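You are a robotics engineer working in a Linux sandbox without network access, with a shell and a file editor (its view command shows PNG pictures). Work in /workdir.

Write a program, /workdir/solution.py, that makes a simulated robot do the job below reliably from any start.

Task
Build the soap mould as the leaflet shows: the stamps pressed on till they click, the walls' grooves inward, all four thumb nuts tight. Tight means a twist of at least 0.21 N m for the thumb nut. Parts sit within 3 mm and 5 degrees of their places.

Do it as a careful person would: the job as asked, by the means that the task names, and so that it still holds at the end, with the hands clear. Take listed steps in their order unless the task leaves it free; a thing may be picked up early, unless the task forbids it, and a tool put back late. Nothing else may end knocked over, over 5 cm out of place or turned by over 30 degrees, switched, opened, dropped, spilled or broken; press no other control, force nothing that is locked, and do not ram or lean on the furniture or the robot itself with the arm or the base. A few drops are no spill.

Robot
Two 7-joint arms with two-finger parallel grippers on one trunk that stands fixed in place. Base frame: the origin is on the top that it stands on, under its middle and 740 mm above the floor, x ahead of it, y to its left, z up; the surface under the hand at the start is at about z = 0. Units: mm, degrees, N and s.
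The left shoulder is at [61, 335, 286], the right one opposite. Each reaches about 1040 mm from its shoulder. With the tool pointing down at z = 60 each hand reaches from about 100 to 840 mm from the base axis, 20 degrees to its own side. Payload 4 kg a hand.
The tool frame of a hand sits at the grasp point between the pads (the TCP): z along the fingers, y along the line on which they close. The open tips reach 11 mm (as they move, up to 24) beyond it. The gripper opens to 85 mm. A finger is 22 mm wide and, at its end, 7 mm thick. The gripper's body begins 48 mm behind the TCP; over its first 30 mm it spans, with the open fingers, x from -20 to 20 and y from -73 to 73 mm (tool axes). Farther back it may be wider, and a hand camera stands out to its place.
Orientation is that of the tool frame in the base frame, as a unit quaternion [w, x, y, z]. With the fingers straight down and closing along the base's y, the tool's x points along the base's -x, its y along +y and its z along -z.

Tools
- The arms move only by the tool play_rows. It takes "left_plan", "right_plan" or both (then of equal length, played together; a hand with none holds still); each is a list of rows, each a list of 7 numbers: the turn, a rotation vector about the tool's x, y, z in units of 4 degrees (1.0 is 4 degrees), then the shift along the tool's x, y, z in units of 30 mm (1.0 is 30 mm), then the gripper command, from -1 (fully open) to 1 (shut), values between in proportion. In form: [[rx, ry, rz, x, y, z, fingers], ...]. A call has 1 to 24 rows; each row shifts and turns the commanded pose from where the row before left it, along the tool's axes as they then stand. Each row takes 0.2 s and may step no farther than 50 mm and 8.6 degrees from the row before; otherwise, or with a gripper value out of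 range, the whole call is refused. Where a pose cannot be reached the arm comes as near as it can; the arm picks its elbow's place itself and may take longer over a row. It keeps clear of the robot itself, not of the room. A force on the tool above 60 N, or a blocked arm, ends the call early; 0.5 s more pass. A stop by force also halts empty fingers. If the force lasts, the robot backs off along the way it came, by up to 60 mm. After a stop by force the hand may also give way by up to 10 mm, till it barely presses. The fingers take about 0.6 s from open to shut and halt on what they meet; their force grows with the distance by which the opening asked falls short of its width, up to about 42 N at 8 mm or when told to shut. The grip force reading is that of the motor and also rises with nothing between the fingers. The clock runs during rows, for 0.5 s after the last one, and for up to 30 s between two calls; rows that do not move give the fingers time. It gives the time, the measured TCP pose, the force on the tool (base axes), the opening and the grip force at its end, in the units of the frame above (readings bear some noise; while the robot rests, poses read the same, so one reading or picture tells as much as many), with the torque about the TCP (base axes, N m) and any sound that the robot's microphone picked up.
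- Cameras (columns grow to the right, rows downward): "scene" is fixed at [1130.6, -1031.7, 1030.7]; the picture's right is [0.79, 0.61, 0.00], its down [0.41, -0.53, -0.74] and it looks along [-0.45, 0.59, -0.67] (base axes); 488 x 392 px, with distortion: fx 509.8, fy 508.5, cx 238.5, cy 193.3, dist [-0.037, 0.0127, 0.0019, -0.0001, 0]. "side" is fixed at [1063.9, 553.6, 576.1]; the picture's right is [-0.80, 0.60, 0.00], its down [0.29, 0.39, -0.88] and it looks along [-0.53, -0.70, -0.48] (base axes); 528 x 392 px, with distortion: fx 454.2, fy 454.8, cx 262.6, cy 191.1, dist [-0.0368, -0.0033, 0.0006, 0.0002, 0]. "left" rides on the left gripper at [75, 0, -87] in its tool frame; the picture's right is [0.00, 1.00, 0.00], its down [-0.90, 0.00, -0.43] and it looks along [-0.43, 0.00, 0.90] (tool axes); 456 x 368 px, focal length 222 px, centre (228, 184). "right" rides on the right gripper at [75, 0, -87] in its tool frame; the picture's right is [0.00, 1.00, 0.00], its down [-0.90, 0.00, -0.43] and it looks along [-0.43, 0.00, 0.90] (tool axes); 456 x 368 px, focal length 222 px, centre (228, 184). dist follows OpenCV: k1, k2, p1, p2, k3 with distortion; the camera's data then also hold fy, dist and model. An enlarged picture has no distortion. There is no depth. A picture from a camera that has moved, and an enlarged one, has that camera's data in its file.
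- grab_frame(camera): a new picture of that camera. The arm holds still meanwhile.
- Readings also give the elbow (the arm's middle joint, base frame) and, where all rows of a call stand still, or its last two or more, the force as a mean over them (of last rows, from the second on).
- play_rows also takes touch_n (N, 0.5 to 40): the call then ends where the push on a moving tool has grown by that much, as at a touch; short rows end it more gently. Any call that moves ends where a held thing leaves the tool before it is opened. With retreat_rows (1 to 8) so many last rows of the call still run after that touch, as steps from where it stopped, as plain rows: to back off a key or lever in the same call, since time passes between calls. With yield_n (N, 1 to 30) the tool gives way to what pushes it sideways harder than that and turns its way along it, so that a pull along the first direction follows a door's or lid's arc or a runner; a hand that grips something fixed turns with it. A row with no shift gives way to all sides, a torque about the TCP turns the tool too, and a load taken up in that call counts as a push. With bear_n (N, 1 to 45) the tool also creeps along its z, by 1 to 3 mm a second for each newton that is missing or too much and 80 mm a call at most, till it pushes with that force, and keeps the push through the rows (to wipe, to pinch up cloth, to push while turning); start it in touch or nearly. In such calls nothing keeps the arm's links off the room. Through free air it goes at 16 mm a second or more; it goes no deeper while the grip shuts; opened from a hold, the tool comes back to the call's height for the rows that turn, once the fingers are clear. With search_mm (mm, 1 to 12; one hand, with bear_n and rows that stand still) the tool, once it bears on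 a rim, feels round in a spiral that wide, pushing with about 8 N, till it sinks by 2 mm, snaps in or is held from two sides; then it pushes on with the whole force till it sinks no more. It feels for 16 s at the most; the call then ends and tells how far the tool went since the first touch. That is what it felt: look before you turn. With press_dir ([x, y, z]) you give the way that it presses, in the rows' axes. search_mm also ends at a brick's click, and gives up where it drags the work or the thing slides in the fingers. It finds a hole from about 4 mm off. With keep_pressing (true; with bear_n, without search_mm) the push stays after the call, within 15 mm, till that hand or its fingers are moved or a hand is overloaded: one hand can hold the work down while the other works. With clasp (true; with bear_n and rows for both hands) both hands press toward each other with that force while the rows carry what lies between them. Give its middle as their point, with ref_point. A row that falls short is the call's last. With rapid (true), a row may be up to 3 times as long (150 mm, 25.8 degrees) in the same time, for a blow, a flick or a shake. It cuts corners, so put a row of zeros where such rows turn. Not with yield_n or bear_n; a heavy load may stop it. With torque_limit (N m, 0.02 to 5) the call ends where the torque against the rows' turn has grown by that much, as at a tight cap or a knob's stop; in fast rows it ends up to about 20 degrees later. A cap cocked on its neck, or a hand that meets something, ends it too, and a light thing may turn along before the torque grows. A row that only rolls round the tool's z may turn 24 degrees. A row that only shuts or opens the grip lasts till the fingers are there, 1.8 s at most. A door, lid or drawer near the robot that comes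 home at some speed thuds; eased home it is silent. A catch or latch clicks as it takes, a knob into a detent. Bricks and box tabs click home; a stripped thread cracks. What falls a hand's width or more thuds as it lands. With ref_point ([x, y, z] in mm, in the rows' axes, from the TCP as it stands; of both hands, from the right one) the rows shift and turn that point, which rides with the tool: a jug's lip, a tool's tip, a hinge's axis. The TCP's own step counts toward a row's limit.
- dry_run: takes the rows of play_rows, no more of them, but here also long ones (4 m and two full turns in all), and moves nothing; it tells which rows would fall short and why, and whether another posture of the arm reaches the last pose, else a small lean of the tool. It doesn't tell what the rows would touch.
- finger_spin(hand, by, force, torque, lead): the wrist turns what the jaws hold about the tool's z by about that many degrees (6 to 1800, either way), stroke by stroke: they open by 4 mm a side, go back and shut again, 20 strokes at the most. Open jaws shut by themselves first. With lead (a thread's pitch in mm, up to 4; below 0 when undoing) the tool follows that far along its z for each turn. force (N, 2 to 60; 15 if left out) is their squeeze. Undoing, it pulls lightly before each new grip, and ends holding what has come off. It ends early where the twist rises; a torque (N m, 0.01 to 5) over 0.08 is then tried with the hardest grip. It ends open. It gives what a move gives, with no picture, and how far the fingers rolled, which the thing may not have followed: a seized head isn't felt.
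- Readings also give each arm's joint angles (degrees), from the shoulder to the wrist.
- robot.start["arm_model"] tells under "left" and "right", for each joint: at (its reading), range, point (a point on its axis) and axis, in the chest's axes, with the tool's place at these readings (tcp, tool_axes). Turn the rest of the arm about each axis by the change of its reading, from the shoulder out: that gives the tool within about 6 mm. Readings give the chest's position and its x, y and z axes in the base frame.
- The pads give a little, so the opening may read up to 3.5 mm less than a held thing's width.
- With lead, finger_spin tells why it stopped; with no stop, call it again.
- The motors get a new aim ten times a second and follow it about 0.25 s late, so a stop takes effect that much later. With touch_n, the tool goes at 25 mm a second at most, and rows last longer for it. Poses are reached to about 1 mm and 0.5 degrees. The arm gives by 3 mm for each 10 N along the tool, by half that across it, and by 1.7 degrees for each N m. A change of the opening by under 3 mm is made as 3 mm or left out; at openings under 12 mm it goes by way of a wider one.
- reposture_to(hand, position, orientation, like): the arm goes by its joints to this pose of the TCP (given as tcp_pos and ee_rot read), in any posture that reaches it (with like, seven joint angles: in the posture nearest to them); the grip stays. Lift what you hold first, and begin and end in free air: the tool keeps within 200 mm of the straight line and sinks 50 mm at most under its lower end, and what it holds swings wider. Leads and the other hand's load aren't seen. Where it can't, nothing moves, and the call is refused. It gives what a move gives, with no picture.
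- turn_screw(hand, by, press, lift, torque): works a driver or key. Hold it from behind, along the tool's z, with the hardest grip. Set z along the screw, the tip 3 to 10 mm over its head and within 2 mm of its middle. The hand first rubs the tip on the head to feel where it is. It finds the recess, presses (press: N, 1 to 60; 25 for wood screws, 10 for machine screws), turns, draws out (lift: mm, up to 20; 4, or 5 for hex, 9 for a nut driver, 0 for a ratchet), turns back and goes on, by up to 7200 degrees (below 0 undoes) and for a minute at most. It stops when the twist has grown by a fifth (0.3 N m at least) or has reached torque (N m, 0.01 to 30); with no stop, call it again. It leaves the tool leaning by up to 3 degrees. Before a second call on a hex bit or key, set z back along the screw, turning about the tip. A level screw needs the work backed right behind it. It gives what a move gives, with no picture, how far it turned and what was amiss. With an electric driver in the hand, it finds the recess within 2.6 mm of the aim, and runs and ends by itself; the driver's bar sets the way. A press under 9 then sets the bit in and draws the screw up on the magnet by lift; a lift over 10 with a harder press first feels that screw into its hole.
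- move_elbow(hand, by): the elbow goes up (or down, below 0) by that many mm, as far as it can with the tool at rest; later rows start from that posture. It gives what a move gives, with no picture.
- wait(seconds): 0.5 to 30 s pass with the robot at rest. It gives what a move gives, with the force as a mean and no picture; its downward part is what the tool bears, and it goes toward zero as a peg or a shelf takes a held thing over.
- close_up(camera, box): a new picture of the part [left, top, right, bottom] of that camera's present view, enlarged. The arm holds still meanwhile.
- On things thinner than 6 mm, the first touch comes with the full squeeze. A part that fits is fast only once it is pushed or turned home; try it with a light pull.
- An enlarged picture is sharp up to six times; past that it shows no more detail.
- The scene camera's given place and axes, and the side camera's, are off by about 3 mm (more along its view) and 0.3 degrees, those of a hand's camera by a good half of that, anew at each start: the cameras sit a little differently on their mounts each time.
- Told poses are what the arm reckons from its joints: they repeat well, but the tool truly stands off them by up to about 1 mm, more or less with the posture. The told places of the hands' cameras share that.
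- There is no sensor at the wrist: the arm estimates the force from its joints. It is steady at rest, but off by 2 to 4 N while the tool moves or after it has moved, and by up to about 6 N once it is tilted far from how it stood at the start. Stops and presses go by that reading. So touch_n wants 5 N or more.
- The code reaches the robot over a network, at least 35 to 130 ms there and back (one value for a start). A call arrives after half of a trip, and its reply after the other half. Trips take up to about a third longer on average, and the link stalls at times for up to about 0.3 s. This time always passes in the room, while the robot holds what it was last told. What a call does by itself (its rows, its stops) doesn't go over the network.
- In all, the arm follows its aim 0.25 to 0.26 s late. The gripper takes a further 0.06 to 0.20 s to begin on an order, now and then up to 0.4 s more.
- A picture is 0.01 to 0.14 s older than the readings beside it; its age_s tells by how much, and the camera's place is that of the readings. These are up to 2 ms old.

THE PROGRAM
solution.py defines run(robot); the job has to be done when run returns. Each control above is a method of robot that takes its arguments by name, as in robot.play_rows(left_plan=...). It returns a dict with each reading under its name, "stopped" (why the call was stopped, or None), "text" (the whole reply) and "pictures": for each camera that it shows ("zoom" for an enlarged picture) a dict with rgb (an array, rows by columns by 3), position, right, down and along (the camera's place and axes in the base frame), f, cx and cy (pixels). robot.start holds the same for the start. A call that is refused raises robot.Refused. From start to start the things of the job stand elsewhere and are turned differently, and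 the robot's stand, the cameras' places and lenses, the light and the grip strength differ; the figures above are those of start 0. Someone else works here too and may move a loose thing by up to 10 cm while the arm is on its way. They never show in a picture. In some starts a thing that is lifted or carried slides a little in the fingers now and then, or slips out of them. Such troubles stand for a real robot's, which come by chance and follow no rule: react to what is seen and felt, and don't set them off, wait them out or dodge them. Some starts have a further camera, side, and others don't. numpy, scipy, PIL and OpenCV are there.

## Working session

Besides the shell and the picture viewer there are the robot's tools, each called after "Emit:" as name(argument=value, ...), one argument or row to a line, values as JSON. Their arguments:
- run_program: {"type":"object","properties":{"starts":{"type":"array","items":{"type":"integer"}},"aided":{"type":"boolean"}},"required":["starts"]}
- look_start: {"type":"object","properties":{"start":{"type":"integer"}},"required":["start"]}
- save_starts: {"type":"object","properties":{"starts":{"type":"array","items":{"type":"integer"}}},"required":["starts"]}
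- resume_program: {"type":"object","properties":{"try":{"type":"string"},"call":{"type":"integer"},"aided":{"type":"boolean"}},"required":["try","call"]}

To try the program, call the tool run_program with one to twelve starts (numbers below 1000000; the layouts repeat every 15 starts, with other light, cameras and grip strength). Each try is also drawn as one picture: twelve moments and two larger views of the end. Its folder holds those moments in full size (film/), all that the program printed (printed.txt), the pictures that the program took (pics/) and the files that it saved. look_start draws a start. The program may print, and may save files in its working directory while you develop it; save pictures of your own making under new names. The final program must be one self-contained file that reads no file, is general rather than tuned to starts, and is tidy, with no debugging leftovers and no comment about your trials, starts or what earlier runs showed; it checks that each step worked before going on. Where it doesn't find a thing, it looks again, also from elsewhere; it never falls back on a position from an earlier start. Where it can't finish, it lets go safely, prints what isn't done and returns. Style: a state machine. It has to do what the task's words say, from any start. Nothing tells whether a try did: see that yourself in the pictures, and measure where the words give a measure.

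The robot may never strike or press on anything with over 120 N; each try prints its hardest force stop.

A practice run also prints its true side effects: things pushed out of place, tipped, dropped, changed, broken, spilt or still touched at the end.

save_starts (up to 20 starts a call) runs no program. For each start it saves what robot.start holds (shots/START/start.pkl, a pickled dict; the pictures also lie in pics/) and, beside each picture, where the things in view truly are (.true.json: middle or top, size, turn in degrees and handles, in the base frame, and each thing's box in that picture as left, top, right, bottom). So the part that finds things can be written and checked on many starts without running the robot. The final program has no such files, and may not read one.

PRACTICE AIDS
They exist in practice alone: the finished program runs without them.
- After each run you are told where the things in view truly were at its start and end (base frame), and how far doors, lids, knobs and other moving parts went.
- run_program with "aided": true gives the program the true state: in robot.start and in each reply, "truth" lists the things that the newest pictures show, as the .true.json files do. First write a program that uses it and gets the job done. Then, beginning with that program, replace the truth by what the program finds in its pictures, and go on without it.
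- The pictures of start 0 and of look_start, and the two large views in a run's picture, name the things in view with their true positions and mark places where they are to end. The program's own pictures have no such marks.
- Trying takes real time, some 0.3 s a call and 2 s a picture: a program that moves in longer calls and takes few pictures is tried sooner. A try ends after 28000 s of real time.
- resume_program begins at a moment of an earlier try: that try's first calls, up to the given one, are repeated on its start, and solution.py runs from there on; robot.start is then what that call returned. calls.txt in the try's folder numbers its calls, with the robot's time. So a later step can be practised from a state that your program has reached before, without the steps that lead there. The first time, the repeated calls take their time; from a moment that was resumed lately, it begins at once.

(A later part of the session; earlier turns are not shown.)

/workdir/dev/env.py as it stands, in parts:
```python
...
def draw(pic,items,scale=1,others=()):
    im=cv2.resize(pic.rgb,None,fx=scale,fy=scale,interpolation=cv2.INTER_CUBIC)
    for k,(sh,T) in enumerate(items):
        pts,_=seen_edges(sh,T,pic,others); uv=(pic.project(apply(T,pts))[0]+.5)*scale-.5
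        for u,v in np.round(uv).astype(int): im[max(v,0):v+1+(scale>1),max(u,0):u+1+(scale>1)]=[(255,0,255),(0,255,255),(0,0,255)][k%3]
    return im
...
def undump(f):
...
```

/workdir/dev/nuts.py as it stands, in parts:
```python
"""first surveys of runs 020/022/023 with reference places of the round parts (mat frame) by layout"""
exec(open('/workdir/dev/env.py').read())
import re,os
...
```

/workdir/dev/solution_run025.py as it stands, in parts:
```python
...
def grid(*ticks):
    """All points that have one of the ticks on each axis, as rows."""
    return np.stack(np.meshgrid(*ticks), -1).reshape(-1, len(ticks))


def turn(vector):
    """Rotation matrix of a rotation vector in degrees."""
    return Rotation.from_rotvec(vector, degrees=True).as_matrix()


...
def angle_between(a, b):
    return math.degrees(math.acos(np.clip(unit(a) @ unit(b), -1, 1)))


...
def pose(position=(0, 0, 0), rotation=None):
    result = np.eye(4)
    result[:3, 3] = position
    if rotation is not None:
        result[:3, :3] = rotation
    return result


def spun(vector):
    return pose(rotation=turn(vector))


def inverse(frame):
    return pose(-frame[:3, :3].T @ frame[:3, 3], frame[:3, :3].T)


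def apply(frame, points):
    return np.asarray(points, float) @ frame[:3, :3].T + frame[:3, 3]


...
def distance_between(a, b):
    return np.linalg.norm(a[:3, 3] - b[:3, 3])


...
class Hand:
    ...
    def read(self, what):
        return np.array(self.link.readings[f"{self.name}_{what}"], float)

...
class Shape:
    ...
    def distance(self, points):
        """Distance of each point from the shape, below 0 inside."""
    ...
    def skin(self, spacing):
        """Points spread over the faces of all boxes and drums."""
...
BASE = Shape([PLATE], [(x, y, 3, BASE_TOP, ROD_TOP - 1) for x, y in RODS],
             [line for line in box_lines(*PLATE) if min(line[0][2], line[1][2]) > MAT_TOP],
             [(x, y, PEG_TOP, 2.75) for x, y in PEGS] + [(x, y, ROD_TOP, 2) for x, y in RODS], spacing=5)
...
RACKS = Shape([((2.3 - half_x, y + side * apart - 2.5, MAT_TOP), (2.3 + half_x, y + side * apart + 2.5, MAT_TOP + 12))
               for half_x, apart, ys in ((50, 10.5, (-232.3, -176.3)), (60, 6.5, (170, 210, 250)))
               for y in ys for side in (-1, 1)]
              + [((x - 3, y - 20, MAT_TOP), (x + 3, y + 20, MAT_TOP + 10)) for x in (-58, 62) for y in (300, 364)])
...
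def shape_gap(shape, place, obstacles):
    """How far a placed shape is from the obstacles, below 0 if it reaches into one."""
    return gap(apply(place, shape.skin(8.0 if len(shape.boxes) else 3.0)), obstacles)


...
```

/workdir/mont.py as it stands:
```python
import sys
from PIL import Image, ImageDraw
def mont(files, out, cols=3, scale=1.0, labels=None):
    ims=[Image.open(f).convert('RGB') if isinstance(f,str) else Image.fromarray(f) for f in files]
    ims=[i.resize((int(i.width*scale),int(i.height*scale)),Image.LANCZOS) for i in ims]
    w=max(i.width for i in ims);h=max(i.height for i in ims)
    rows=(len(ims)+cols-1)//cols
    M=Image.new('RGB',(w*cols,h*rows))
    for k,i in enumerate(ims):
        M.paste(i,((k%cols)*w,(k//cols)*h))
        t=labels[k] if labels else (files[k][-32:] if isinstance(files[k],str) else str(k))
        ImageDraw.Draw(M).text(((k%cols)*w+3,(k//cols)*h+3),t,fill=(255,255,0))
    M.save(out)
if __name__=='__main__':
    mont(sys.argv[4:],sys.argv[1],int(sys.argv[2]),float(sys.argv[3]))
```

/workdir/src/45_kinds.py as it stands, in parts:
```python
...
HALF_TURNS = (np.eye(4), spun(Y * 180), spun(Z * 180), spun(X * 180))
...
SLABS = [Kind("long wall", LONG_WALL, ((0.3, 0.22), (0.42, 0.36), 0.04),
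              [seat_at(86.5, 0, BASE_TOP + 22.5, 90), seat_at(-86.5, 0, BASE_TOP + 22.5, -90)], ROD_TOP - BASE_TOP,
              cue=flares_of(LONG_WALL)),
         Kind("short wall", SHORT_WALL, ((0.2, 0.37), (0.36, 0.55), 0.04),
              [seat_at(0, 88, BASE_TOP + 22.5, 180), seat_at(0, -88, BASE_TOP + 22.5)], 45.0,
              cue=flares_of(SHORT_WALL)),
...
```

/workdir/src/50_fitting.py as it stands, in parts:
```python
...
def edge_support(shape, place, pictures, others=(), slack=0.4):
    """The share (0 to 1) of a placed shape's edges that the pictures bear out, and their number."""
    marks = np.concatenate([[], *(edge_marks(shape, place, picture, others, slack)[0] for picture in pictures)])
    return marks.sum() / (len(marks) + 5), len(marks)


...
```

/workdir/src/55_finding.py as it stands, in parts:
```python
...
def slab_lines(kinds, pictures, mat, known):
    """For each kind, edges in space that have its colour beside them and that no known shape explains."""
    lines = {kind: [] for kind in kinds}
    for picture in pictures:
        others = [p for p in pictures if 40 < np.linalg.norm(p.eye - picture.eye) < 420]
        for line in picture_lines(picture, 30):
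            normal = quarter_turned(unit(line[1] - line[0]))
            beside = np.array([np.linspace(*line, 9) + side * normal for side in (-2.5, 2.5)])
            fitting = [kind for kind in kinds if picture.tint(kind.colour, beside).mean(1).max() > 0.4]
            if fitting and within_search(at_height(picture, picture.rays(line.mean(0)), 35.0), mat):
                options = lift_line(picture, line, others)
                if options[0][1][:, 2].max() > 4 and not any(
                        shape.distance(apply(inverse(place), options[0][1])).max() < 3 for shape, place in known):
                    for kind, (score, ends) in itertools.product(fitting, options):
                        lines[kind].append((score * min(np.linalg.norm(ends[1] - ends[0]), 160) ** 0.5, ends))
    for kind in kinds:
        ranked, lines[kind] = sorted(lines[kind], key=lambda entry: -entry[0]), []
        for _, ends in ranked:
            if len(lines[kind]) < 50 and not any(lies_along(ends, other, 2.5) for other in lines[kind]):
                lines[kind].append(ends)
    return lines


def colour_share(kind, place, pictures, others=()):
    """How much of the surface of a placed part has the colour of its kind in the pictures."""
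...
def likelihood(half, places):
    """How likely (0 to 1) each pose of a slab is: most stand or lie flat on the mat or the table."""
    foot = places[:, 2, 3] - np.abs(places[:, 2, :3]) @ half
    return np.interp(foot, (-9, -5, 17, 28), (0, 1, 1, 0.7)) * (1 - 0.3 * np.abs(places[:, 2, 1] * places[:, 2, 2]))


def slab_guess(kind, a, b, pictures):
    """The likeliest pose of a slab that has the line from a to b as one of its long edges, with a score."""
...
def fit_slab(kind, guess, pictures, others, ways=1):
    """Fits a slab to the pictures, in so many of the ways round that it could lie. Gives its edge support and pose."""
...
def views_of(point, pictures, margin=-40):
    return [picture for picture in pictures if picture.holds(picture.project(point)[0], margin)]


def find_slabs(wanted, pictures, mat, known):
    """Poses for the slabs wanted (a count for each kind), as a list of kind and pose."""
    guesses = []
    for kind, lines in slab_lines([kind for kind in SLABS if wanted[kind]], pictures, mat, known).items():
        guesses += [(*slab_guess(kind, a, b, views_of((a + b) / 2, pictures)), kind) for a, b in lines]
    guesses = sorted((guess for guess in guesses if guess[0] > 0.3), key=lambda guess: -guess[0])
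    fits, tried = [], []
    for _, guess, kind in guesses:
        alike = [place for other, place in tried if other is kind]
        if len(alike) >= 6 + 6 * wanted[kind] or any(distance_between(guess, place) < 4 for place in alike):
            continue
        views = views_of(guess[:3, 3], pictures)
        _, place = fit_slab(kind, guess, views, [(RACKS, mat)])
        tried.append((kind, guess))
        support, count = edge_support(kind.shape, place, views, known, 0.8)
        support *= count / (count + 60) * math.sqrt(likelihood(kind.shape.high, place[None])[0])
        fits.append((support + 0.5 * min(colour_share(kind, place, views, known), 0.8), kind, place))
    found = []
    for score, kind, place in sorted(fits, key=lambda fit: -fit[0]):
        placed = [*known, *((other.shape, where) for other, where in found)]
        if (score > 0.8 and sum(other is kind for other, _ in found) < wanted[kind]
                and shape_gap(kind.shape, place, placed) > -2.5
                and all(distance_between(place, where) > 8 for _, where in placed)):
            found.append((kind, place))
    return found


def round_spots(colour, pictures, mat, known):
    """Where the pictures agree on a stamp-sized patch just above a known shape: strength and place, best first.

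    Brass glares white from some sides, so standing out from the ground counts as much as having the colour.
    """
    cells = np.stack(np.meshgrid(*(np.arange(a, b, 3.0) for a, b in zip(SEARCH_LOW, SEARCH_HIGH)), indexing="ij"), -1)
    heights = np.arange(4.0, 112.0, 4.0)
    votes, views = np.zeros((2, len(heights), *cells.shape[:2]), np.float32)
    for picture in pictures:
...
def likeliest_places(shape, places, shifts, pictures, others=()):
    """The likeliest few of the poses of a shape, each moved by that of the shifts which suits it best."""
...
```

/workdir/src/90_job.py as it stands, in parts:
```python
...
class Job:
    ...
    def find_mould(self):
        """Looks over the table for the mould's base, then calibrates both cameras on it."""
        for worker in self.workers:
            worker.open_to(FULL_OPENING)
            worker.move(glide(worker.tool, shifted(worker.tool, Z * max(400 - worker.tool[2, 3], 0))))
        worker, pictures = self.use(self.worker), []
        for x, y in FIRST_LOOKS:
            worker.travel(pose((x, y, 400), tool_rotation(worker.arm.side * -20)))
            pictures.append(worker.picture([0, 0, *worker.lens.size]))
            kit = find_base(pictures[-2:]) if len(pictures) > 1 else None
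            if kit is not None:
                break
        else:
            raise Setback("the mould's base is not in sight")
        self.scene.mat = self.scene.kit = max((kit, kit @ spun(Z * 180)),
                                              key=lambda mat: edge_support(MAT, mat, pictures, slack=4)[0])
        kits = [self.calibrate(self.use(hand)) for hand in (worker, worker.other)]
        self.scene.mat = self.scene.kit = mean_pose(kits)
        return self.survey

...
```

View /workdir/v/m.jpg

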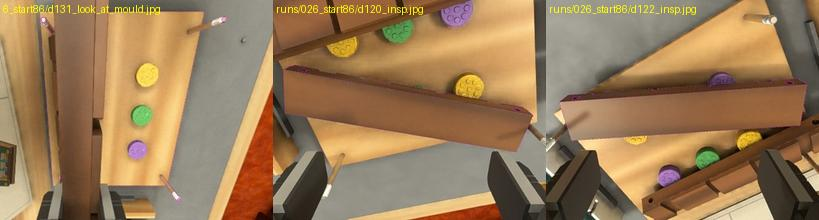

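```bash
cd /workdir && cat > /tmp/w1.py <<'EOF'
exec(open('/workdir/dev/env.py').read())
ims=[]
for n in (104,119,159,195,231,243,279):
    d=undump(f'/workdir/runs/026_start86/p{n}_survey.pkl'); known=[tuple(x) for x in d['known']]; kit=[p for s,p in known if s is BASE][0]; mat=d['mat']; P=d['pictures']; kind=SLABS[0]
    c=np.array([396,-47,51.]); V=views_of(c,P)
    fits=[]
    for roll in range(0,180,15):
        g=pose(c,turn(Z*-76)@turn(X*roll)); s,T=fit_slab(kind,g,V,[(RACKS,mat)]); fits.append((s,T))
    s,T=max(fits,key=lambda f:f[0]); sup,cnt=edge_support(kind.shape,T,V,known,0.8); lk=likelihood(kind.shape.high,T[None])[0]; cs=colour_share(kind,T,V,known)
    print(n,len(V),round(s,2),(inverse(kit)@T)[:3,3].round(1),round(angle_between(T[:3,2],Z)),'sup',round(sup,2),cnt,'lk',round(lk,2),'col',round(cs,2),'score',round(sup*cnt/(cnt+60)*lk**.5+.5*min(cs,.8),2),'gap',round(shape_gap(kind.shape,T,known),1))
    L=slab_lines([kind],P,mat,known)[kind]; near=[(i,e) for i,e in enumerate(L) if kind.shape.distance(apply(inverse(T),e)).max()<8]
    out=[]
    for i,(a,b) in near:
        sc,g=slab_guess(kind,a,b,views_of((a+b)/2,P)); out.append((i,round(float(sc),2),g is not None and round(float(distance_between(g,T)))))
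    print('   lines',len(L),out)
    if n==104:
        for k,p in enumerate(V[:4]): cv2.imwrite(f'/workdir/v/t{k}.jpg',draw(p,[(kind.shape,T)])[...,::-1])
EOF
timeout 550 python3 -u /tmp/w1.py; python3 mont.py v/m.jpg 2 1 v/t0.jpg v/t1.jpg v/t2.jpg v/t3.jpg
```

```text
104 4 0.41 [-66.7 -19.9  50.4] 105 sup 0.41 1187 lk 0.65 col 0.63 score 0.63 gap -0.5
   lines 50 [(16, 0.54, 37), (37, 0.29, 98), (38, 0.3, 58), (46, 0.28, 19)]
119 3 0.38 [-65.7 -15.1  50.1] 63 sup 0.39 691 lk 0.62 col 0.53 score 0.55 gap -1.2
   lines 50 [(35, 0.65, 6), (36, 0.76, 24), (46, 0.53, 8), (48, 0.51, 108)]
159 3 0.76 [-65.  -20.1  48.4] 113 sup 0.77 917 lk 0.63 col 0.38 score 0.76 gap -3.2
   lines 50 [(38, 0.58, 33)]
195 3 0.8 [-65.6 -19.9  48.6] 113 sup 0.8 920 lk 0.62 col 0.37 score 0.78 gap -1.9
   lines 50 [(28, 0.5, 48), (31, 0.45, 96), (32, 0.65, 6), (35, 0.63, 27), (41, 0.6, 2), (45, 0.48, 58), (47, 0.7, 12)]
231 4 0.76 [-64.6 -19.5  49. ] 112 sup 0.76 1082 lk 0.63 col 0.41 score 0.77 gap -0.8
   lines 50 [(22, 0.5, 43), (23, 0.61, 14), (24, 0.52, 32), (41, 0.62, 30)]
243 3 0.7 [-64.6 -19.4  49.1] 113 sup 0.71 821 lk 0.62 col 0.48 score 0.77 gap -0.9
   lines 50 [(40, 0.52, 54), (46, 0.51, 53), (49, 0.48, 31)]
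279 5 0.73 [-64.4 -19.2  49.8] 114 sup 0.73 1328 lk 0.62 col 0.35 score 0.72 gap -1.4
   lines 50 [(18, 0.55, 101), (22, 0.53, 98), (42, 0.57, 3)]
```

View /workdir/v/m.jpg

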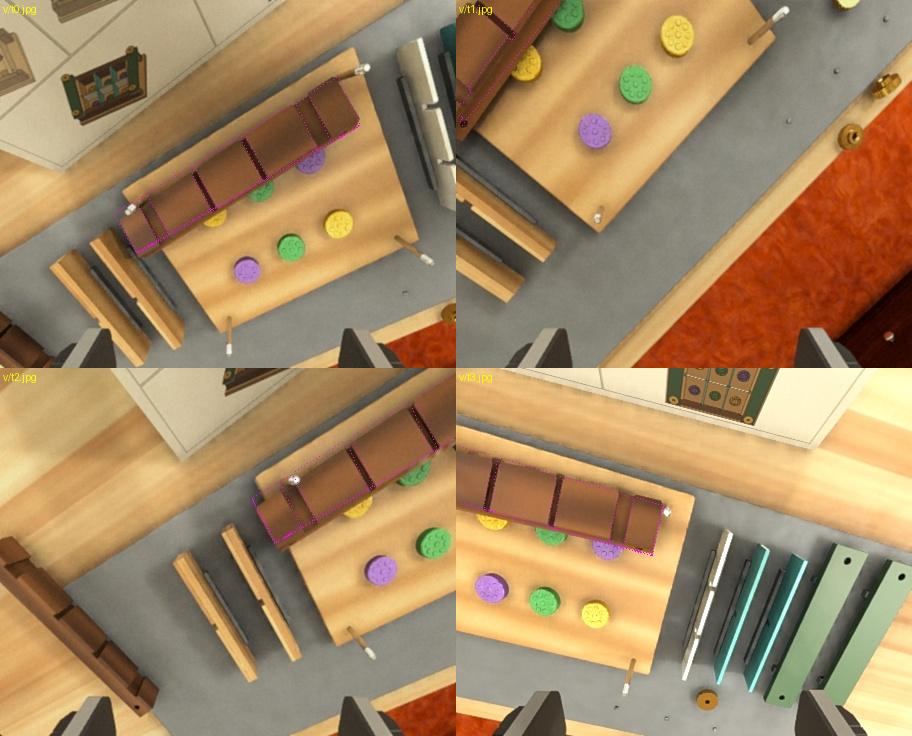

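```bash
cd /workdir && for s in 86 91 92 94 77; do echo == $s; grep -E "found [0-9]+ of|SETBACK" runs/026_start$s/log.txt | grep -E "thumb n|SETBACK" | awk '/wall/{exit} {print}' | head -5 | sed -E 's/(mint st|lavende) \[[^;]*;//g; s/ +/ /g; s/thumb n/N/g; s/honey s/H/g; s/\.//g' | cut -c1-230; done; echo; grep -E -B6 "SETBACK (no long|the mould)" runs/026_start87/log.txt | cut -c1-330; grep -E -B4 "SETBACK" runs/026_start88/log.txt runs/026_start89/log.txt -h | cut -c1-200
```

```text
== 86
 found 10 of 10 H [239 52 10] 6; N [248 149 6] 179; N [126 213 24] 4; H [233 -2 7] 7; N [207 334 25] 4; N [231 206 16] 88
 SETBACK the lavender stamp left the fingers
 found 9 of 9 N [206 334 25] 3; N [126 213 24] 1; N [231 -2 12] 16; H [240 52 6] 5; N [231 206 15] 90; N [247 149 6] 4
 SETBACK no Htamp is in sight
 found 5 of 5 N [126 213 24] 2; N [207 334 25] 4; N [247 149 7] 6; N [231 -3 10] 14; N [234 207 13] 77
== 91
 found 10 of 10 N [133 248 23] 1; N [174 374 23] 1; N [205 316 23] 2; N [229 54 13] 59; N [138 -59 25] 18; H [215 -62 21] 6
 SETBACK no Htamp is in sight
 found 5 of 5 N [133 249 23] 1; N [205 316 23] 0; N [174 374 23] 2; H [138 -59 20] 4; H [228 55 15] 61
== 92
 found 10 of 10 N [145 285 23] 4; N [201 122 22] 6; N [123 189 23] 5; H [181 -5 19] 2; N [203 53 26] 5; N [212 -89 24] 24
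 SETBACK the lavender stamp is not where it was
 found 10 of 10 H [213 -89 20] 5; N [145 284 23] 2; N [201 121 24] 7; N [123 189 23] 1; N [182 -5 25] 24; N [203 53 26] 4
 SETBACK no Htamp is in sight
 found 5 of 5 N [123 189 22] 4; N [201 121 21] 1; H [182 -5 21] 8; N [145 284 23] 3; N [203 53 24] 2
== 94
 found 10 of 10 H [150 -83 21] 5; N [112 203 24] 2; N [184 15 26] 21; N [136 308 24] 7; N [183 337 23] 5; N [208 249 25] 7
 SETBACK no Htamp is in sight
 found 5 of 5 N [208 249 24] 1; H [185 14 21] 7; N [183 337 24] 3; N [111 203 24] 3; N [136 308 24] 2
 SETBACK the Htamp is not where it was
 found 5 of 5 H [193 -83 20] 5; N [111 203 24] 5; N [208 249 24] 3; N [183 337 23] 2; N [136 308 24] 6
== 77
 found 10 of 10 N [201 123 23] 7; N [145 286 23] 4; H [182 -5 21] 5; N [123 191 23] 6; N [211 -89 24] 21; N [204 54 25] 5
 SETBACK no Htamp is in sight
 found 5 of 5 H [213 -90 20] 5; N [205 54 22] 1; N [202 122 23] 1; N [124 190 23] 1; N [146 287 23] 6

      held d125 0.85 0.4  
    enter True 0.0 [-5.69 -5.96] [ 0.31 -0.34 -5.82 -0.03  0.09 -0.06] [ 0.4  0.6 -2.7]
    lower True [ 0.2   0.61 -0.45 -0.03 -0.25  0.1 ] [0.9 0.9 2.1]
[468 t852 r2544 c260] confirm short wall right
    kit d[126, 127] support 0.70/0 [-0.  0.  0.] tilt 0 yaw -0.0
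    confirm d[128, 129] support 0.84/0 [-0.2 87.8 54.9] tilt 0 yaw -179.8
  SETBACK no long divider is in sight
--
    aim_at d[217] support 0.93/125 [228.3 129.4  12.6] tilt 35 yaw -171.7
[765 t1507 r4455 c318] carry thumb nut left
      held d218 0.88 0.1  
[766 t1507 r4456 c319] insert thumb nut left
      held d219 0.88 0.1  
    look_at_mould d[220] support 0.31/0 [-1.1  0.8 -0. ] tilt 0 yaw -0.1
  SETBACK the mould's base is not where it was
    inspect d[4, 5, 6] lavender stamp 0.83 [ 154.9 -191.6   20.7] tilt 0 yaw -48.4
[69 t146 r603 c74] pick lavender stamp right
    pick ('right', 'grasp [ 0.   0.  18.9] from 0 w30 c3', 'open', np.float64(46.0), 'lean', 0)
    aim_at d[7] support 0.01/137 [ 154.9 -191.6   20.6] tilt 0 yaw 131.6
  SETBACK the lavender stamp is not where it was
--
[329 t628 r1935 c164] inspect honey stamp right
    inspect d[80, 81, 82] honey stamp 0.89 [ 230.1 -372.1    6.5] tilt 0 yaw 62.6
[337 t642 r1961 c165] pick honey stamp right
    pick None
  SETBACK the honey stamp leaves no room for the fingers
--
    inspect d[210, 211, 212] thumb nut 0.89 [153.5 187.4  24.2] tilt 0 yaw -79.4
[684 t1481 r4508 c143] pick thumb nut left
    pick ('left', 'grasp [ 0.   0.  19.1] from 0 w28 c3', 'open', np.float64(44.0), 'lean', 0)
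    aim_at d[213] support 0.02/114 [153.5 187.3  24.1] tilt 0 yaw 55.6
  SETBACK the thumb nut is not where it was
```

```bash
cd /workdir && grep -E "found [0-9]+ of" runs/026_start87/log.txt | grep -v thumb | sed -E 's/ +/ /g; s/\.//g' | cut -c1-330; grep look_at_mould runs/026_start87/log.txt | awk '{print $4}' | tr '\n' ' '; echo; grep -E "found [0-9]+ of" runs/026_start88/log.txt | sed -E 's/ +/ /g; s/\.//g' | cut -c1-330; grep -A12 "SETBACK the honey" runs/026_start88/log.txt | tail -7 | cut -c1-160;  python3 mont.py v/m.jpg 3 0.8 runs/026_start87/d220_look_at_mould.jpg runs/026_start88/d080_insp.jpg runs/026_start88/d081_insp.jpg
```

```text
 found 9 of 9 short w [ 2 -176 37] 0; long wa [ 17 -357 37] 0; long wa [ 7 -309 37] 0; clamp b [ 2 301 28] 1; cross d [ 2 211 34] 1; long di [ 2 171 34] 0; short w [ 230 -203 23] 1; clamp b [ 2 365 28] 180; cross d [ 5 248 42] 1
 found 5 of 6 clamp b [ 3 301 28] 1; cross d [ 3 250 34] 2; short w [ 229 -203 24] 1; clamp b [ 3 366 28] 178; cross d [ 3 249 43] 1
 found 5 of 5 clamp b [ 2 366 29] 180; clamp b [ 2 301 29] 180; cross d [ 3 211 34] 1; cross d [ 3 250 34] 2; long di [ 2 171 35] 1
 found 0 of 3 
0.87/0 0.87/0 0.89/0 0.85/0 0.84/0 0.81/0 0.88/0 0.77/0 0.74/0 0.75/0 0.79/0 0.77/0 0.77/0 0.78/0 0.80/0 0.80/0 0.78/0 0.31/0 0.57/0 0.74/0 0.72/0 0.80/0 
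 found 9 of 9 long wa [ 16 -296 37] 1; short w [ 2 -177 36] 1; short w [ 2 -232 37] 0; cross d [ 2 250 36] 1; cross d [ 2 210 36] 0; clamp b [ 2 300 30] 179; long wa [ 41 -442 11] 91; long di [ 2 170 36] 0; clamp b [ 2 365 31] 4
 found 10 of 10 lavende [ 155 -191 20] 1; lavende [ 234 -265 6] 1; mint st [ 171 -101 19] 4; mint st [ 125 -255 20] 1; thumb n [229 50 11] 34; thumb n [141 153 24] 3; honey s [ 232 -372 6] 2; thumb n [125 213 24] 5; honey s [253 199 7] 178; thumb n [211 388 24] 5
 found 9 of 9 long wa [ 17 -296 37] 0; cross d [ 2 210 36] 0; short w [ 2 -232 36] 0; clamp b [ 2 364 30] 180; cross d [ 2 250 36] 1; long wa [ 41 -442 11] 89; long di [ 2 170 36] 0; clamp b [ 2 300 31] 179; short w [ 2 -176 36] 1
 found 10 of 10 lavende [ 183 -159 20] 4; lavende [ 234 -265 6] 1; mint st [ 171 -101 21] 4; mint st [ 125 -254 20] 2; thumb n [125 212 24] 2; thumb n [141 153 24] 1; honey s [253 199 7] 6; thumb n [229 50 10] 35; honey s [ 232 -371 5] 2; honey s [ 219 -362 26] 102
 found 9 of 9 cross d [ 2 250 36] 0; long wa [ 17 -296 37] 0; short w [ 2 -177 36] 1; short w [ 2 -232 37] 0; cross d [ 2 210 35] 1; clamp b [ 2 300 30] 1; long wa [ 41 -442 11] 91; long di [ 2 170 35] 0; clamp b [ 2 364 30] 180
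 found 5 of 5 thumb n [141 153 24] 2; honey s [ 232 -372 6] 2; thumb n [229 50 12] 35; thumb n [125 212 24] 3; thumb n [211 388 24] 2
[374 t700 r2089 c199] inspect honey stamp left
    inspect d[86, 87, 88] honey stamp 0.86 [ 230.5 -373.     6.4] tilt 0 yaw -67.1
[382 t744 r2147 c201] pick honey stamp right
    pick ('right', 'grasp [ 0.   0.  18.9] from 0 w30 c3', 'open', np.float64(46.0), 'lean', 0)
    aim_at d[89] support 0.87/138 [ 230.4 -373.1    6.3] tilt 0 yaw -7.1
[388 t757 r2172 c202] carry honey stamp right
      held d90 0.90 0.2  
```

View /workdir/v/m.jpg

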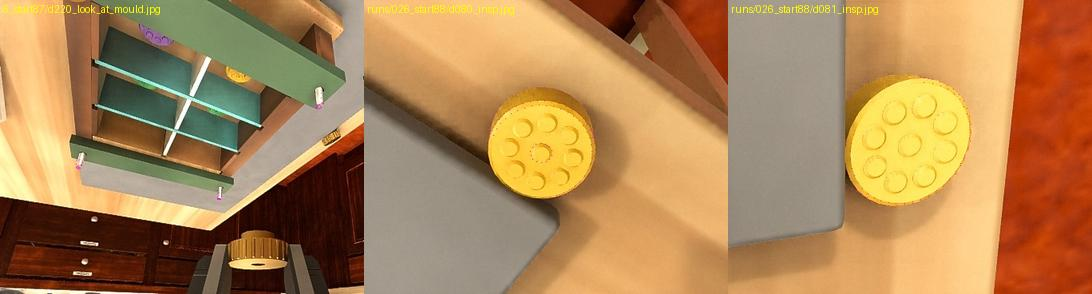

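```bash
cd /workdir && cat src/50_fitting.py src/52_scene.py src/80_planning.py
```

```text
# ---------------------------------------------------------------- fitting shapes to pictures

def seen_edges(shape, place, picture, others):
    """Edge points of a placed shape that the picture shows, in the shape's frame."""
    points, tangents = shape.edges(apply(inverse(place), picture.eye))
    seen = ~picture.misses(apply(place, points), others)
    return points[seen], tangents[seen]


def edge_geometry(points, tangents, place, picture):
    """Pixels, edge normals, pixels per mm, and how a step of the shape or the camera moves each edge."""
    relative = inverse(picture.camera) @ place
    local = apply(relative, points)
    ray = local / local[:, 2:]
    plane = np.cross(ray, tangents @ relative[:3, :3].T)
    plane /= np.maximum(np.linalg.norm(plane[:, :2], axis=1, keepdims=True), 1e-9)
    scale = picture.focal / local[:, 2]
    pull = plane * scale[:, None]
    push = pull @ relative[:3, :3]
    jacobian = np.concatenate([push, np.radians(np.cross(points, push)), -pull, -np.radians(np.cross(local, pull))], 1)
    return picture.centre + picture.focal * ray[:, :2], plane[:, :2], scale, jacobian


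def edge_ways(points, tangents, place, picture):
    """Which way, and how far, a short piece of the edge at each point runs in the picture."""
    return np.subtract(*picture.project(apply(place, [points + 0.1 * tangents, points]))[0])


def nearest_edges(picture, pixels, normals, reach):
    """For each pixel the offset along its normal to the likeliest edge within reach, and its merit."""
    steps = np.arange(-math.ceil(reach.max()) - 1, math.ceil(reach.max()) + 2)
    sideways = quarter_turned(normals)
    spots = pixels[:, None] + steps[:, None] * normals[:, None]
    across, along = np.mean([picture.edge_strength(spots + s * sideways[:, None], normals[:, None])
                             for s in (-1.0, 1.0)], 0)
    before, middle, after = across[:, :-2], across[:, 1:-1], across[:, 2:]
    strength = np.maximum(middle - along[:, 1:-1] - 0.004, 0)
    merit = strength / (strength + CLEAR_EDGE) * (middle >= before) * (middle > after)
    best = (merit * np.exp(-1.5 * (steps[1:-1] / reach[:, None]) ** 2)).argmax(1)
    pick = np.arange(len(best)), best
    between = 0.5 * (before - after)[pick] / np.minimum((before - 2 * middle + after)[pick], -1e-9)
    return steps[1:-1][best] + np.clip(between, -0.5, 0.5), merit[pick]


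def match_edges(picture, points, tangents, place, span):
    """One row for each edge point: its jacobian (12), its offset, its weight and the reach searched."""
    pixels, normals, scale, jacobian = edge_geometry(points, tangents, place, picture)
    limit = np.clip(span * scale, 1.5, 40)
    offsets, merit = nearest_edges(picture, pixels, normals, limit)
    return np.column_stack([jacobian, offsets, merit / (1 + (0.3 * scale) ** 2), limit])


def robust_step(jacobian, rows, doubt, drift):
    """The step that best closes the offsets of matched edges, with little heed to stray matches."""
    offsets, merit, limit = rows[:, -3:].T
    prior, step = 1 / np.asarray(doubt, float) ** 2, np.zeros(len(doubt))
    for width in (0.8, 0.5, 0.35):
        weight = merit / (1 + ((offsets - jacobian @ step) / (width * limit)) ** 2) ** 2
        step = np.linalg.solve(jacobian.T * weight @ jacobian + np.diag(prior),
                               jacobian.T @ (weight * offsets) - prior * drift)
    return step


def fit_edges(shape, start, pictures, others=(), reach=3.0, doubt=(5, 5, 5, 5, 5, 5), rounds=7):
    """Moves a shape till its edges lie on those in the pictures.

    doubt tells how far the start may be off, along and about the shape's axes.
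    """
    place = start
    for count, span in enumerate(np.geomspace(reach, min(reach, 0.5), rounds)):
        if count in (0, rounds // 2):
            views = [(picture, *seen_edges(shape, place, picture, others)) for picture in pictures]
            views = [view for view in views if len(view[1])]
        if not views:
            break
        rows = np.concatenate([match_edges(*view, place, span) for view in views])
        place = nudged(place, robust_step(rows[:, :6], rows, doubt, step_between(start, place)))
    return place


def edge_marks(shape, place, picture, others=(), slack=0.4):
    """How well (0 to 1) the picture bears out each edge point of a placed shape, and the edges' ways."""
    points, tangents = seen_edges(shape, place, picture, others)
    if not len(points):
        return np.zeros(0), np.zeros((0, 2))
    pixels, normals, scale, _ = edge_geometry(points, tangents, place, picture)
    limit = np.maximum(slack * scale, 1.0)
    offsets, merit = nearest_edges(picture, pixels, normals, limit)
    marks = np.minimum(1.8 * merit, 1) * np.exp(-0.5 * (offsets / limit) ** 2)
    return marks, edge_ways(points, tangents, place, picture)


def edge_support(shape, place, pictures, others=(), slack=0.4):
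    """The share (0 to 1) of a placed shape's edges that the pictures bear out, and their number."""
    marks = np.concatenate([[], *(edge_marks(shape, place, picture, others, slack)[0] for picture in pictures)])
    return marks.sum() / (len(marks) + 5), len(marks)


def calibrate(lens, kit, base_pictures, finger_pictures):
    """Finds how a hand camera truly sits, from its own finger pads and the base. Gives the base's pose."""
    lens.mount = mean_pose([inverse(picture.reading) @ picture.told for picture in base_pictures + finger_pictures])
    pads, pad_slack, base = pad_shape(finger_pictures[0].opening), np.eye(4), kit
    doubt = (2, 2, 2, 0.2, 0.2, 0.2) + (0.1, 0.1, 0.1, 0.1, 0.1, 0.1) + (5, 5, 1, 0.1, 0.1, 2)
    lens.fix = find_pads(lens, pads, finger_pictures)
    for span in (10, 8, 6, 4, 3, 2, 1.4, 1, 0.7, 0.5, 0.5):
        views = [(p, *pads.edges(lens.mount[:3, 3]), p.tool @ pad_slack, min(span, 0.7)) for p in finger_pictures]
        views += [(p, *seen_edges(BASE, base, p, ()), base, span) for p in base_pictures]
        rows = [match_edges(*view) if len(view[1]) else np.zeros((0, 15)) for view in views]
        on_pad = np.concatenate([np.full((len(r), 1), i < len(finger_pictures)) for i, r in enumerate(rows)])
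        rows = np.concatenate(rows)
        jacobian = np.column_stack([rows[:, 6:12], rows[:, :6] * on_pad, rows[:, :6] * ~on_pad])
        rows[:, 13] *= np.where(on_pad[:, 0], 1.0, 0.1)
        drift = np.r_[step_between(np.eye(4), lens.fix), step_between(np.eye(4), pad_slack), step_between(kit, base)]
        step = robust_step(jacobian, rows, doubt, drift)
        lens.fix, pad_slack, base = nudged(lens.fix, step[:6]), nudged(pad_slack, step[6:12]), nudged(base, step[12:])
    return base


def find_pads(lens, pads, pictures):
    """The shift of the camera under which the pads' edges fall best on those in the pictures."""
    lens.fix = np.eye(4)
    shifts = grid(*(np.arange(-6, 6.1, step) for step in (0.4, 0.4, 1.0)))
    score = -0.05 * (shifts ** 2).sum(1)
    for picture in pictures:
        _, normals, _, _ = edge_geometry(pads.points, pads.tangents, picture.tool, picture)
        points = apply(picture.tool, pads.points) - (shifts @ picture.camera[:3, :3].T)[:, None]
        across, _ = picture.edge_strength(picture.project(points)[0], normals)
        score += (across / (across + CLEAR_EDGE)).sum(1)
    return pose(shifts[score.argmax()])

# ---------------------------------------------------------------- the scene

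TABLE = Shape([((-900, -900, -60), (900, 900, 0))])
LEAFLET_ZONE = Shape([((-150, -320, -20), (6, 320, 320))])
LEAFLET_FOOT = pose((-165, 0, 0), turn(Y * -27.4))


def gap(points, obstacles, least=30.0):
    """The least distance between the points and any of the placed shapes, if it is under least."""
    points = points.reshape(-1, 3)
    low, high = points.min(0), points.max(0)
    for shape, place in obstacles:
        bounds = corners(shape, place)
        if (bounds.min(0) - high > least).any() or (low - bounds.max(0) > least).any():
            continue
        local = apply(inverse(place), points[points[:, 2] < bounds[:, 2].max() + least])
        near = local[(np.maximum(shape.low - local, local - shape.high) < least).all(1)]
        if len(near):
            least = min(least, shape.distance(near).min())
    return least


def shape_gap(shape, place, obstacles):
    """How far a placed shape is from the obstacles, below 0 if it reaches into one."""
    return gap(apply(place, shape.skin(8.0 if len(shape.boxes) else 3.0)), obstacles)


@dataclasses.dataclass(eq=False)
class Part:
    """A part of the kit.

    place is in the base frame. seat is set once the part is in the mould, and home once it is found fast there.
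    """

    kind: Kind
    place: np.ndarray
    seat: np.ndarray = None
    home: bool = False
    inspected: bool = False


class Scene:
    """What is known of the table.

    mat and kit are the frames of the mat and of the mould's base. felt lists what fingers ran into,
    and empty the points where a close look did not find the part that was expected.
    """

    def __init__(self, arms):
        self.posts = Shape(drums=[(0, 0, 52, 0, 120), (0, 0, 32, 0, 900),
                                  *((*arm.shoulder[:2], 60, 0, 330) for arm in arms)])
        self.mat = self.kit = None
        self.parts, self.felt, self.empty = [], [], []

    def move_kit(self, kit):
        """Takes a new pose for the base, and moves what is on it along."""
        for part in self.parts:
            if part.seat is not None:
                part.place = kit @ inverse(self.kit) @ part.place
        self.kit = kit

    def seated(self, kind=None):
        return [part for part in self.parts if part.seat is not None and kind in (None, part.kind)]

    def free_seats(self, kind):
        return [seat for seat in kind.seats if not any(part.seat is seat for part in self.seated(kind))]

    def fitted(self, kind, seat):
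        """A seat in the base frame, moved along with the seated parts that take this one's ends and middle."""
        spots = apply(seat, np.outer((-1, 0, 1), X * kind.shape.high[0]))
        moves, weights = np.zeros((3, 3)), np.array([1.0, 0.0, 1.0])
        for (index, spot), part in itertools.product(enumerate(spots), self.seated()):
            local = apply(inverse(part.seat), spot)
            if (np.abs(local) < part.kind.shape.high).all():
                moves[index] = (apply(inverse(self.kit) @ part.place, local) - spot) * (1, 1, 0)
                weights[index] = 1 + index % 2
        rotation = turn(swing(spots[2] - spots[0], (spots + moves)[2] - (spots + moves)[0]))
        return self.kit @ pose(seat[:3, 3] + weights @ moves / weights.sum(), rotation @ seat[:3, :3])

    def things(self, *left_out):
        """The shapes of what is on the table with their poses, but for the parts left out."""
        if self.kit is None:
            return [(TABLE, np.eye(4))]
        parts = [(part.kind.shape, part.place) for part in self.parts if part not in left_out]
        return [(TABLE, self.mat), (MAT, self.mat), (RACKS, self.mat), (BASE, self.kit), *parts]

    def obstacles(self, *left_out):
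        """The things, and whatever else a hand has to keep out of."""
        zones = [] if self.mat is None else [(LEAFLET_ZONE, self.mat @ LEAFLET_FOOT)]
        return [*self.things(*left_out), *zones, *self.felt, (self.posts, np.eye(4))]

# ---------------------------------------------------------------- planning

APPROACH = 45.0
FINGER_ROOMS = ((16, 0), (11, 4), (7, 10), (3.5, 25))
RELEASE_ROOMS = ((14, 0), (8, 3))
HAND_OVER_COST = 70.0
MEETING_TURNS = Rotation.random(1500, random_state=0).as_matrix()
MEETING_PLACES = list(itertools.product((0, 110), (-130, 0, 130), (200, 290)))


def widest_opening(tools, width, rooms, obstacles, least=LEAST_ROOM):
    """The best opening with which the fingers can pass through the poses, with its cost."""
    closed = crowding(gripper_gap(tools[:1], width, obstacles), least)
    best = (math.inf, None)
    for room, cost in rooms:
        if closed + cost < best[0]:
            cost += max(closed, crowding(gripper_gap(tools, width + room, obstacles), least))
            best = min(best, (cost, width + room), key=lambda option: option[0])
    return best


def plan_release(worker, part, grasp, places, costs=0.0):
    """Of the places, the best to lower a held part to: its cost, its index, the tool's pose and the opening.

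    With the part already in the hand, the finger tips may come down on what lies beside it.
    """
    twins, least = part.kind.twins, -2.0 if worker.hold else LEAST_ROOM
    tools = np.array([place @ twin @ grasp.tool for place in places for twin in twins])
    costs = np.repeat(costs + np.zeros(len(places)), len(twins)) + worker.arm.strain(tools) + 0.2 * lean_of(tools)
    costs += 0.5 * worker.arm.strain(pose(Z * 80) @ tools) + 0.01 * np.abs(worker.arm.solve(tools, SWIVELS[0])[0][:, 6])
    obstacles, openings = worker.scene.obstacles(part), {}

    def surcharge(index):
        way = [tools[index], backed(tools[index], 15), backed(tools[index], 35), shifted(tools[index], Z * 25)]
        cost, openings[index] = widest_opening(way, grasp.width, RELEASE_ROOMS, obstacles, least)
        return cost + crowding(worker.arm_gap(way, obstacles), 5)

    cost, best = cheapest(costs, surcharge)
    return (cost, None, None, None) if best is None else (cost, best // len(twins), tools[best], openings[best])


def plan_seating(worker, part, grasp):
    """The best free seat for a part in this grasp: its cost, the seat, the tool's pose there and the opening."""
    seats = worker.scene.free_seats(part.kind)
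    if not grasp.can_seat:
        return math.inf, None, None, None
    places = [worker.scene.kit @ shifted(seat, Z * part.kind.halt) for seat in seats]
    cost, index, tool, opening = plan_release(worker, part, grasp, places)
    return cost, None if index is None else seats[index], tool, opening


def plan_setting_down(worker):
    """The tool's pose and opening for laying a held part back, or on a free place on the mat."""
    part, scene = worker.hold.part, worker.scene
    shape, obstacles = part.kind.shape, worker.scene.obstacles(part)
    places = [part.place] if part.seat is None else []
    for x, y, flip in itertools.product(range(-80, 200, 30), range(-360, 361, 30), (0, 90, 180, 270)):
        for yaw in (0,) if part.kind.is_round else (0, 90, 180, 270):
            place = spun(Z * yaw) @ spun(X * flip)
            extent = corners(shape, place)
            place = scene.mat @ shifted(place, (x, y, MAT_TOP - extent[:, 2].min()))
            steady = np.ptp(extent[:, :2], axis=0).min() > max(0.25 * np.ptp(extent[:, 2]), 16 * part.kind.is_round)
            outline = apply(inverse(scene.mat), corners(shape, place))[:, :2]
            if steady and (outline > MAT_LOW[:2]).all() and (outline < MAT_HIGH[:2]).all():
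                if shape_gap(shape, place, obstacles[2:]) > 18:
                    places.append(place)
    costs = np.array([20 * (place is not part.place) + 0.3 * angle_between(place[:3, 2], Z) for place in places])
    for lift in (0, 4, 10, 20):
        _, _, tool, opening = plan_release(worker, part, worker.hold.grasp, pose(Z * lift) @ places, costs)
        if tool is not None:
            return tool, opening
    raise Setback(f"there is no place to lay the {part.kind.name} down")


def passing_room(giver, receiver):
    """How near two grippers come to each other while one takes a part from the other."""
    relative = inverse(giver.tool) @ receiver.tool
    holding, opened = ([(gripper_shape(round(giver.width + room)), np.eye(4))] for room in (0, RELEASE_ROOMS[0][0]))
    room = gripper_gap([relative], receiver.width, holding)
    if room > 0:
        room = min(room, gripper_gap([backed(relative, back) for back in (0, 20, 45)], receiver.width + 12, holding),
                   gripper_gap([pose(Z * back) @ relative for back in (0, 20, 45)], receiver.width, opened))
    return room


def best_second_grasp(kind, giver, seating_cost):
    """The best way to take a part from the giver's grasp: its cost, the grasp, and the twin that it counts from."""
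    options = [(grasp, twin) for grasp in grasps_of(kind) for twin in kind.twins
               if grasp.can_seat and (not kind.is_round or angle_between(grasp.tool[:3, 2], -Z) < 20)]

    def surcharge(index):
        grasp, twin = options[index]
        cost = 2 * crowding(passing_room(giver, Grasp(twin @ grasp.tool, grasp.width)), 2)
        return cost if cost == math.inf else cost + seating_cost(grasp)

    cost, best = cheapest([grasp.cost for grasp, _ in options], surcharge)
    return (cost, None, None) if best is None else (cost, *options[best])


def plan_pick(part, workers, jitter):
    """The worker, the part's pose as the grasp counts it, the grasp and the opening; None if there is no way."""
    kind, openings = part.kind, {}
    twins = kind.twins if kind.is_round else HALF_TURNS[:1]
    options = list(itertools.product(workers, twins, grasps_of(kind)))
    tools = np.array([part.place @ twin @ grasp.tool for _, twin, grasp in options])
    costs = np.concatenate([worker.arm.strain(share) + worker.arm.strain(share @ pose(-Z * APPROACH))
                            for worker, share in zip(workers, np.split(tools, len(workers)))])
    costs += np.where(lean_of(tools) < 55, 0.4 * lean_of(tools), math.inf) + jitter(len(options))
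    costs += [grasp.cost + HAND_OVER_COST * (not grasp.can_seat) + 10 * (worker is not workers[0])
              for worker, _, grasp in options]
    obstacles = workers[0].scene.obstacles(part)

    @functools.cache
    def seating_cost(worker, grasp):
        return plan_seating(worker, part, grasp)[0]

    @functools.cache
    def onward_cost(worker, grasp):
        if seating_cost(worker, grasp) < math.inf:
            return seating_cost(worker, grasp)
        cost = best_second_grasp(kind, grasp, functools.partial(seating_cost, worker.other))[0]
        return min(cost, 200) + HAND_OVER_COST * grasp.can_seat

    def surcharge(index):
        worker, _, grasp = options[index]
        way = [backed(tools[index], back) for back in (0, 12, 28, APPROACH)]
        cost, openings[index] = widest_opening(way, grasp.width, FINGER_ROOMS, obstacles)
        if cost < math.inf:
            cost += crowding(worker.arm_gap(way, obstacles), 5)
        return cost if cost == math.inf else cost + onward_cost(worker, grasp)

    _, best = cheapest(costs, surcharge)
    if best is None:
        return None
    worker, twin, grasp = options[best]
    return worker, part.place @ twin, grasp, openings[best]


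def plan_meeting(giver, grasp, jitter):
    """Where to hold a part so that the other hand can take it in the grasp; None if there is no such pose."""
    receiver, part = giver.other, giver.hold.part
    places = np.tile(np.eye(4), (len(MEETING_PLACES), len(MEETING_TURNS), 1, 1))
    places[..., :3, :3], places[..., :3, 3] = MEETING_TURNS, apply(giver.scene.kit, MEETING_PLACES)[:, None]
    places = places.reshape(-1, 4, 4)
    costs = 0.05 * places[:, 2, 3] + jitter(len(places))
    for worker, tool in ((giver, giver.hold.grasp.tool), (receiver, grasp.tool)):
        tools = places @ tool
        costs += (worker.arm.strain(tools) + worker.arm.strain(tools @ pose(-Z * 110))
                  + 0.004 * lean_of(tools) ** 2 + 15 * (1 + worker.arm.side * tools[:, 1, 2]))
    obstacles = giver.scene.obstacles(part)

    def surcharge(index):
        room, arms = shape_gap(part.kind.shape, places[index], obstacles), []
        for worker, held in ((giver, giver.hold.grasp), (receiver, grasp)):
            way = [backed(places[index] @ held.tool, back) for back in (0, 55, 110)]
            room = min(room, gripper_gap(way, held.width + 14, obstacles), worker.arm_gap(way, obstacles))
            arms.append(np.linspace(*worker.arm.solve(way[0], SWIVELS[0])[1:3], 5))
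        return 0 if room > 20 and np.linalg.norm(arms[0][:, None] - arms[1], axis=-1).min() > 200 else math.inf

    _, best = cheapest(costs, surcharge)
    return None if best is None else places[best]
```

```bash
cd /workdir && cp -r src dev/src_run026 && cat dev/ed.py && python3 - <<'EOF'
p='src/55_finding.py'; s=open(p).read()
a=s.index('def find_slabs('); b=s.index('def round_spots(')
new='''def slab_score(kind, place, pictures, known):
    """How far edges, colour and the way it lies speak for a slab at this place."""
    views = views_of(place[:3, 3], pictures)
    support, count = edge_support(kind.shape, place, views, known, 0.8)
    support *= count / (count + 60) * likelihood(kind.shape.high, place[None])[0] ** 0.25
    return support + 0.5 * min(colour_share(kind, place, views, known), 0.8)


def first_slab_fits(wanted, pictures, mat, known):
    """Fits (score, kind and pose) for the slabs wanted, from the likeliest edges in the pictures."""
    for kind, lines in slab_lines([kind for kind in SLABS if wanted[kind]], pictures, mat, known).items():
        guesses, tried = [slab_guess(kind, a, b, views_of((a + b) / 2, pictures)) for a, b in lines], []
        for score, guess in sorted(guesses, key=lambda guess: -guess[0]):
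            if score > 0.3 and len(tried) < 8 + 6 * wanted[kind] and all(distance_between(guess, p) > 4 for p in tried):
                tried.append(guess)
                _, place = fit_slab(kind, guess, views_of(guess[:3, 3], pictures), [(RACKS, mat)])
                yield slab_score(kind, place, pictures, known), kind, place


def better_slab_fit(fit, pictures, known):
    """Slides and rolls a slab, in case its fit has taken a groove for an end, or one long edge for another."""
    _, kind, place = fit
    views = views_of(place[:3, 3], pictures)
    sliding = HALF_TURNS, grid(np.arange(kind.shape.low[0], kind.shape.high[0], 1.4), 0, 0)
    rolling = [spun(X * roll) for roll in range(0, 360, 9)], grid(0, *[np.linspace(-10.5, 10.5, 15)] * 2)
    for turns, shifts in (sliding, rolling, sliding):
        for guess in likeliest_places(kind.shape, fit[2] @ turns, shifts @ fit[2][:3, :3].T, views, known)[:3]:
            _, place = fit_slab(kind, guess, views, known)
            fit = max(fit, (slab_score(kind, place, pictures, known), kind, place), key=lambda fit: fit[0])
    return fit


def overlaps(shape, place, others):
    """Whether a placed slab reaches into the other shapes by more than its fit may be off."""
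    points = apply(place, shape.skin(8.0) * (1, 0.3, 0.85))
    return np.mean(np.min([other.distance(apply(inverse(where), points)) for other, where in others], 0) < 0) > 0.08


def find_slabs(wanted, pictures, mat, known):
    """Poses for the slabs wanted (a count for each kind), as a list of kind and pose.

    Clear fits are taken as they are. For what is lacking then, the others get a second chance.
    """
    def has_room(_, kind, place):
        placed = [*known, *((other.shape, where) for other, where in found)]
        return sum(other is kind for other, _ in found) < wanted[kind] and not overlaps(kind.shape, place, placed)

    def take(fits, least):
        for fit in sorted(fits, key=lambda fit: -fit[0]):
            if fit[0] > least and has_room(*fit):
                found.append(fit[1:])

    found, fits = [], list(first_slab_fits(wanted, pictures, mat, known))
    take(fits, 1.0)
    take([better_slab_fit(fit, pictures, known) for fit in fits if fit[0] > 0.4 and has_room(*fit)], 0.8)
    return found


'''
s=s[:a]+new+s[b:]
s=s.replace("if len(lines[kind]) < 50 and","if len(lines[kind]) < 80 and")
open(p,'w').write(s)
EOF
cat > dev/fs.py <<'EOF'
exec(open('/workdir/dev/env.py').read())
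for f in sys.argv[1:]:
    t=time.time(); d=undump(f); known=[tuple(x) for x in d['known']]; mat=d['mat']; P=d['pictures']; W={k:v for k,v in d['wanted']}
    if not any(W[k] for k in SLABS): continue
    fits=list(first_slab_fits(W,P,mat,known)); t1=time.time()-t
    _f,_b=first_slab_fits,better_slab_fit; pol=[]
    first_slab_fits=lambda *a: fits
    def better_slab_fit(*a):
        r=_b(*a); pol.append((a[0],r)); return r
    found=find_slabs(W,P,mat,known); t2=time.time()-t
    first_slab_fits,better_slab_fit=_f,_b
    placed=known+[(k.shape,T) for k,T in found]
    def txt(k,T): return f"{k.name[:1]}{k.name.split()[1][0]} {slab_score(k,T,P,known):.2f}"
    def ptxt(T): return f"{apply(inverse(mat),T[:3,3]).round().astype(int).tolist()} {angle_between(T[:3,2],Z):.0f}".replace(' ','',2)
    rest=sorted([x for x in fits if not overlaps(x[1].shape,x[2],placed)],key=lambda x:-x[0])[:3]
    rest=[better_slab_fit(x,P,known) for x in rest]+[r for _,r in pol]
    rest=sorted([x for x in rest if not overlaps(x[1].shape,x[2],placed)],key=lambda x:-x[0])[:1]
    print(f.split('runs/')[1][:16],f"{len(found)}/{sum(W[k] for k in SLABS)} t{t1:.0f}/{t2:.0f}",'; '.join(txt(k,T)+' '+ptxt(T) for k,T in found if slab_score(k,T,P,known)<1.0),'| false',[txt(k,T)+' '+ptxt(T) for _,k,T in rest],flush=True)
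EOF
export OMP_NUM_THREADS=1 OPENBLAS_NUM_THREADS=1
(timeout 560 python3 -u dev/fs.py runs/026_start86/p{104,119,159,195}_survey.pkl > /tmp/o1 2>&1 &
timeout 560 python3 -u dev/fs.py runs/026_start86/p{231,243,279}_survey.pkl $(ls runs/026_start87/*survey.pkl | sed -n 2p) > /tmp/o2 2>&1; wait); cat /tmp/o1 /tmp/o2
```

```text
def edit(p,*pairs):
    p='/workdir/'+p; s=open(p).read()
    for a,b in pairs:
        assert a in s,(p,a)
        s=s.replace(a,b)
    open(p,'w').write(s)
def swap(p,a,b,new):
    """replace the text from a up to (not including) b"""
    p='/workdir/'+p; s=open(p).read(); i=s.index(a); j=s.index(b,i) if b else len(s)
    open(p,'w').write(s[:i]+new+s[j:])
026_start86/p104 9/9 t21/26 lw 0.86 [-62,-20,51] 116 | false ['ld 0.88 [1,151,32] 84']
026_start86/p119 9/9 t16/34 lw 0.92 [43,-9,57] 92; lw 0.86 [-64,-21,51] 112 | false ['lw 0.83 [-63,-19,71] 92']
026_start86/p159 8/9 t18/19  | false ['cd 0.70 [-10,225,103] 2']
026_start86/p195 9/9 t18/25 lw 0.85 [-66,-15,50] 113 | false ['ld 0.86 [16,-148,31] 89']
026_start86/p231 9/9 t19/24 lw 0.84 [-66,-15,50] 112 | false ['cd 0.83 [-6,244,77] 16']
026_start86/p243 8/9 t18/19  | false ['ld 0.74 [-5,192,43] 126']
026_start86/p279 8/9 t20/26  | false ['lw 0.79 [-65,-15,51] 114']
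026_start87/p115 6/6 t15/15  | false ['ld 0.75 [-2,240,37] 149']
```

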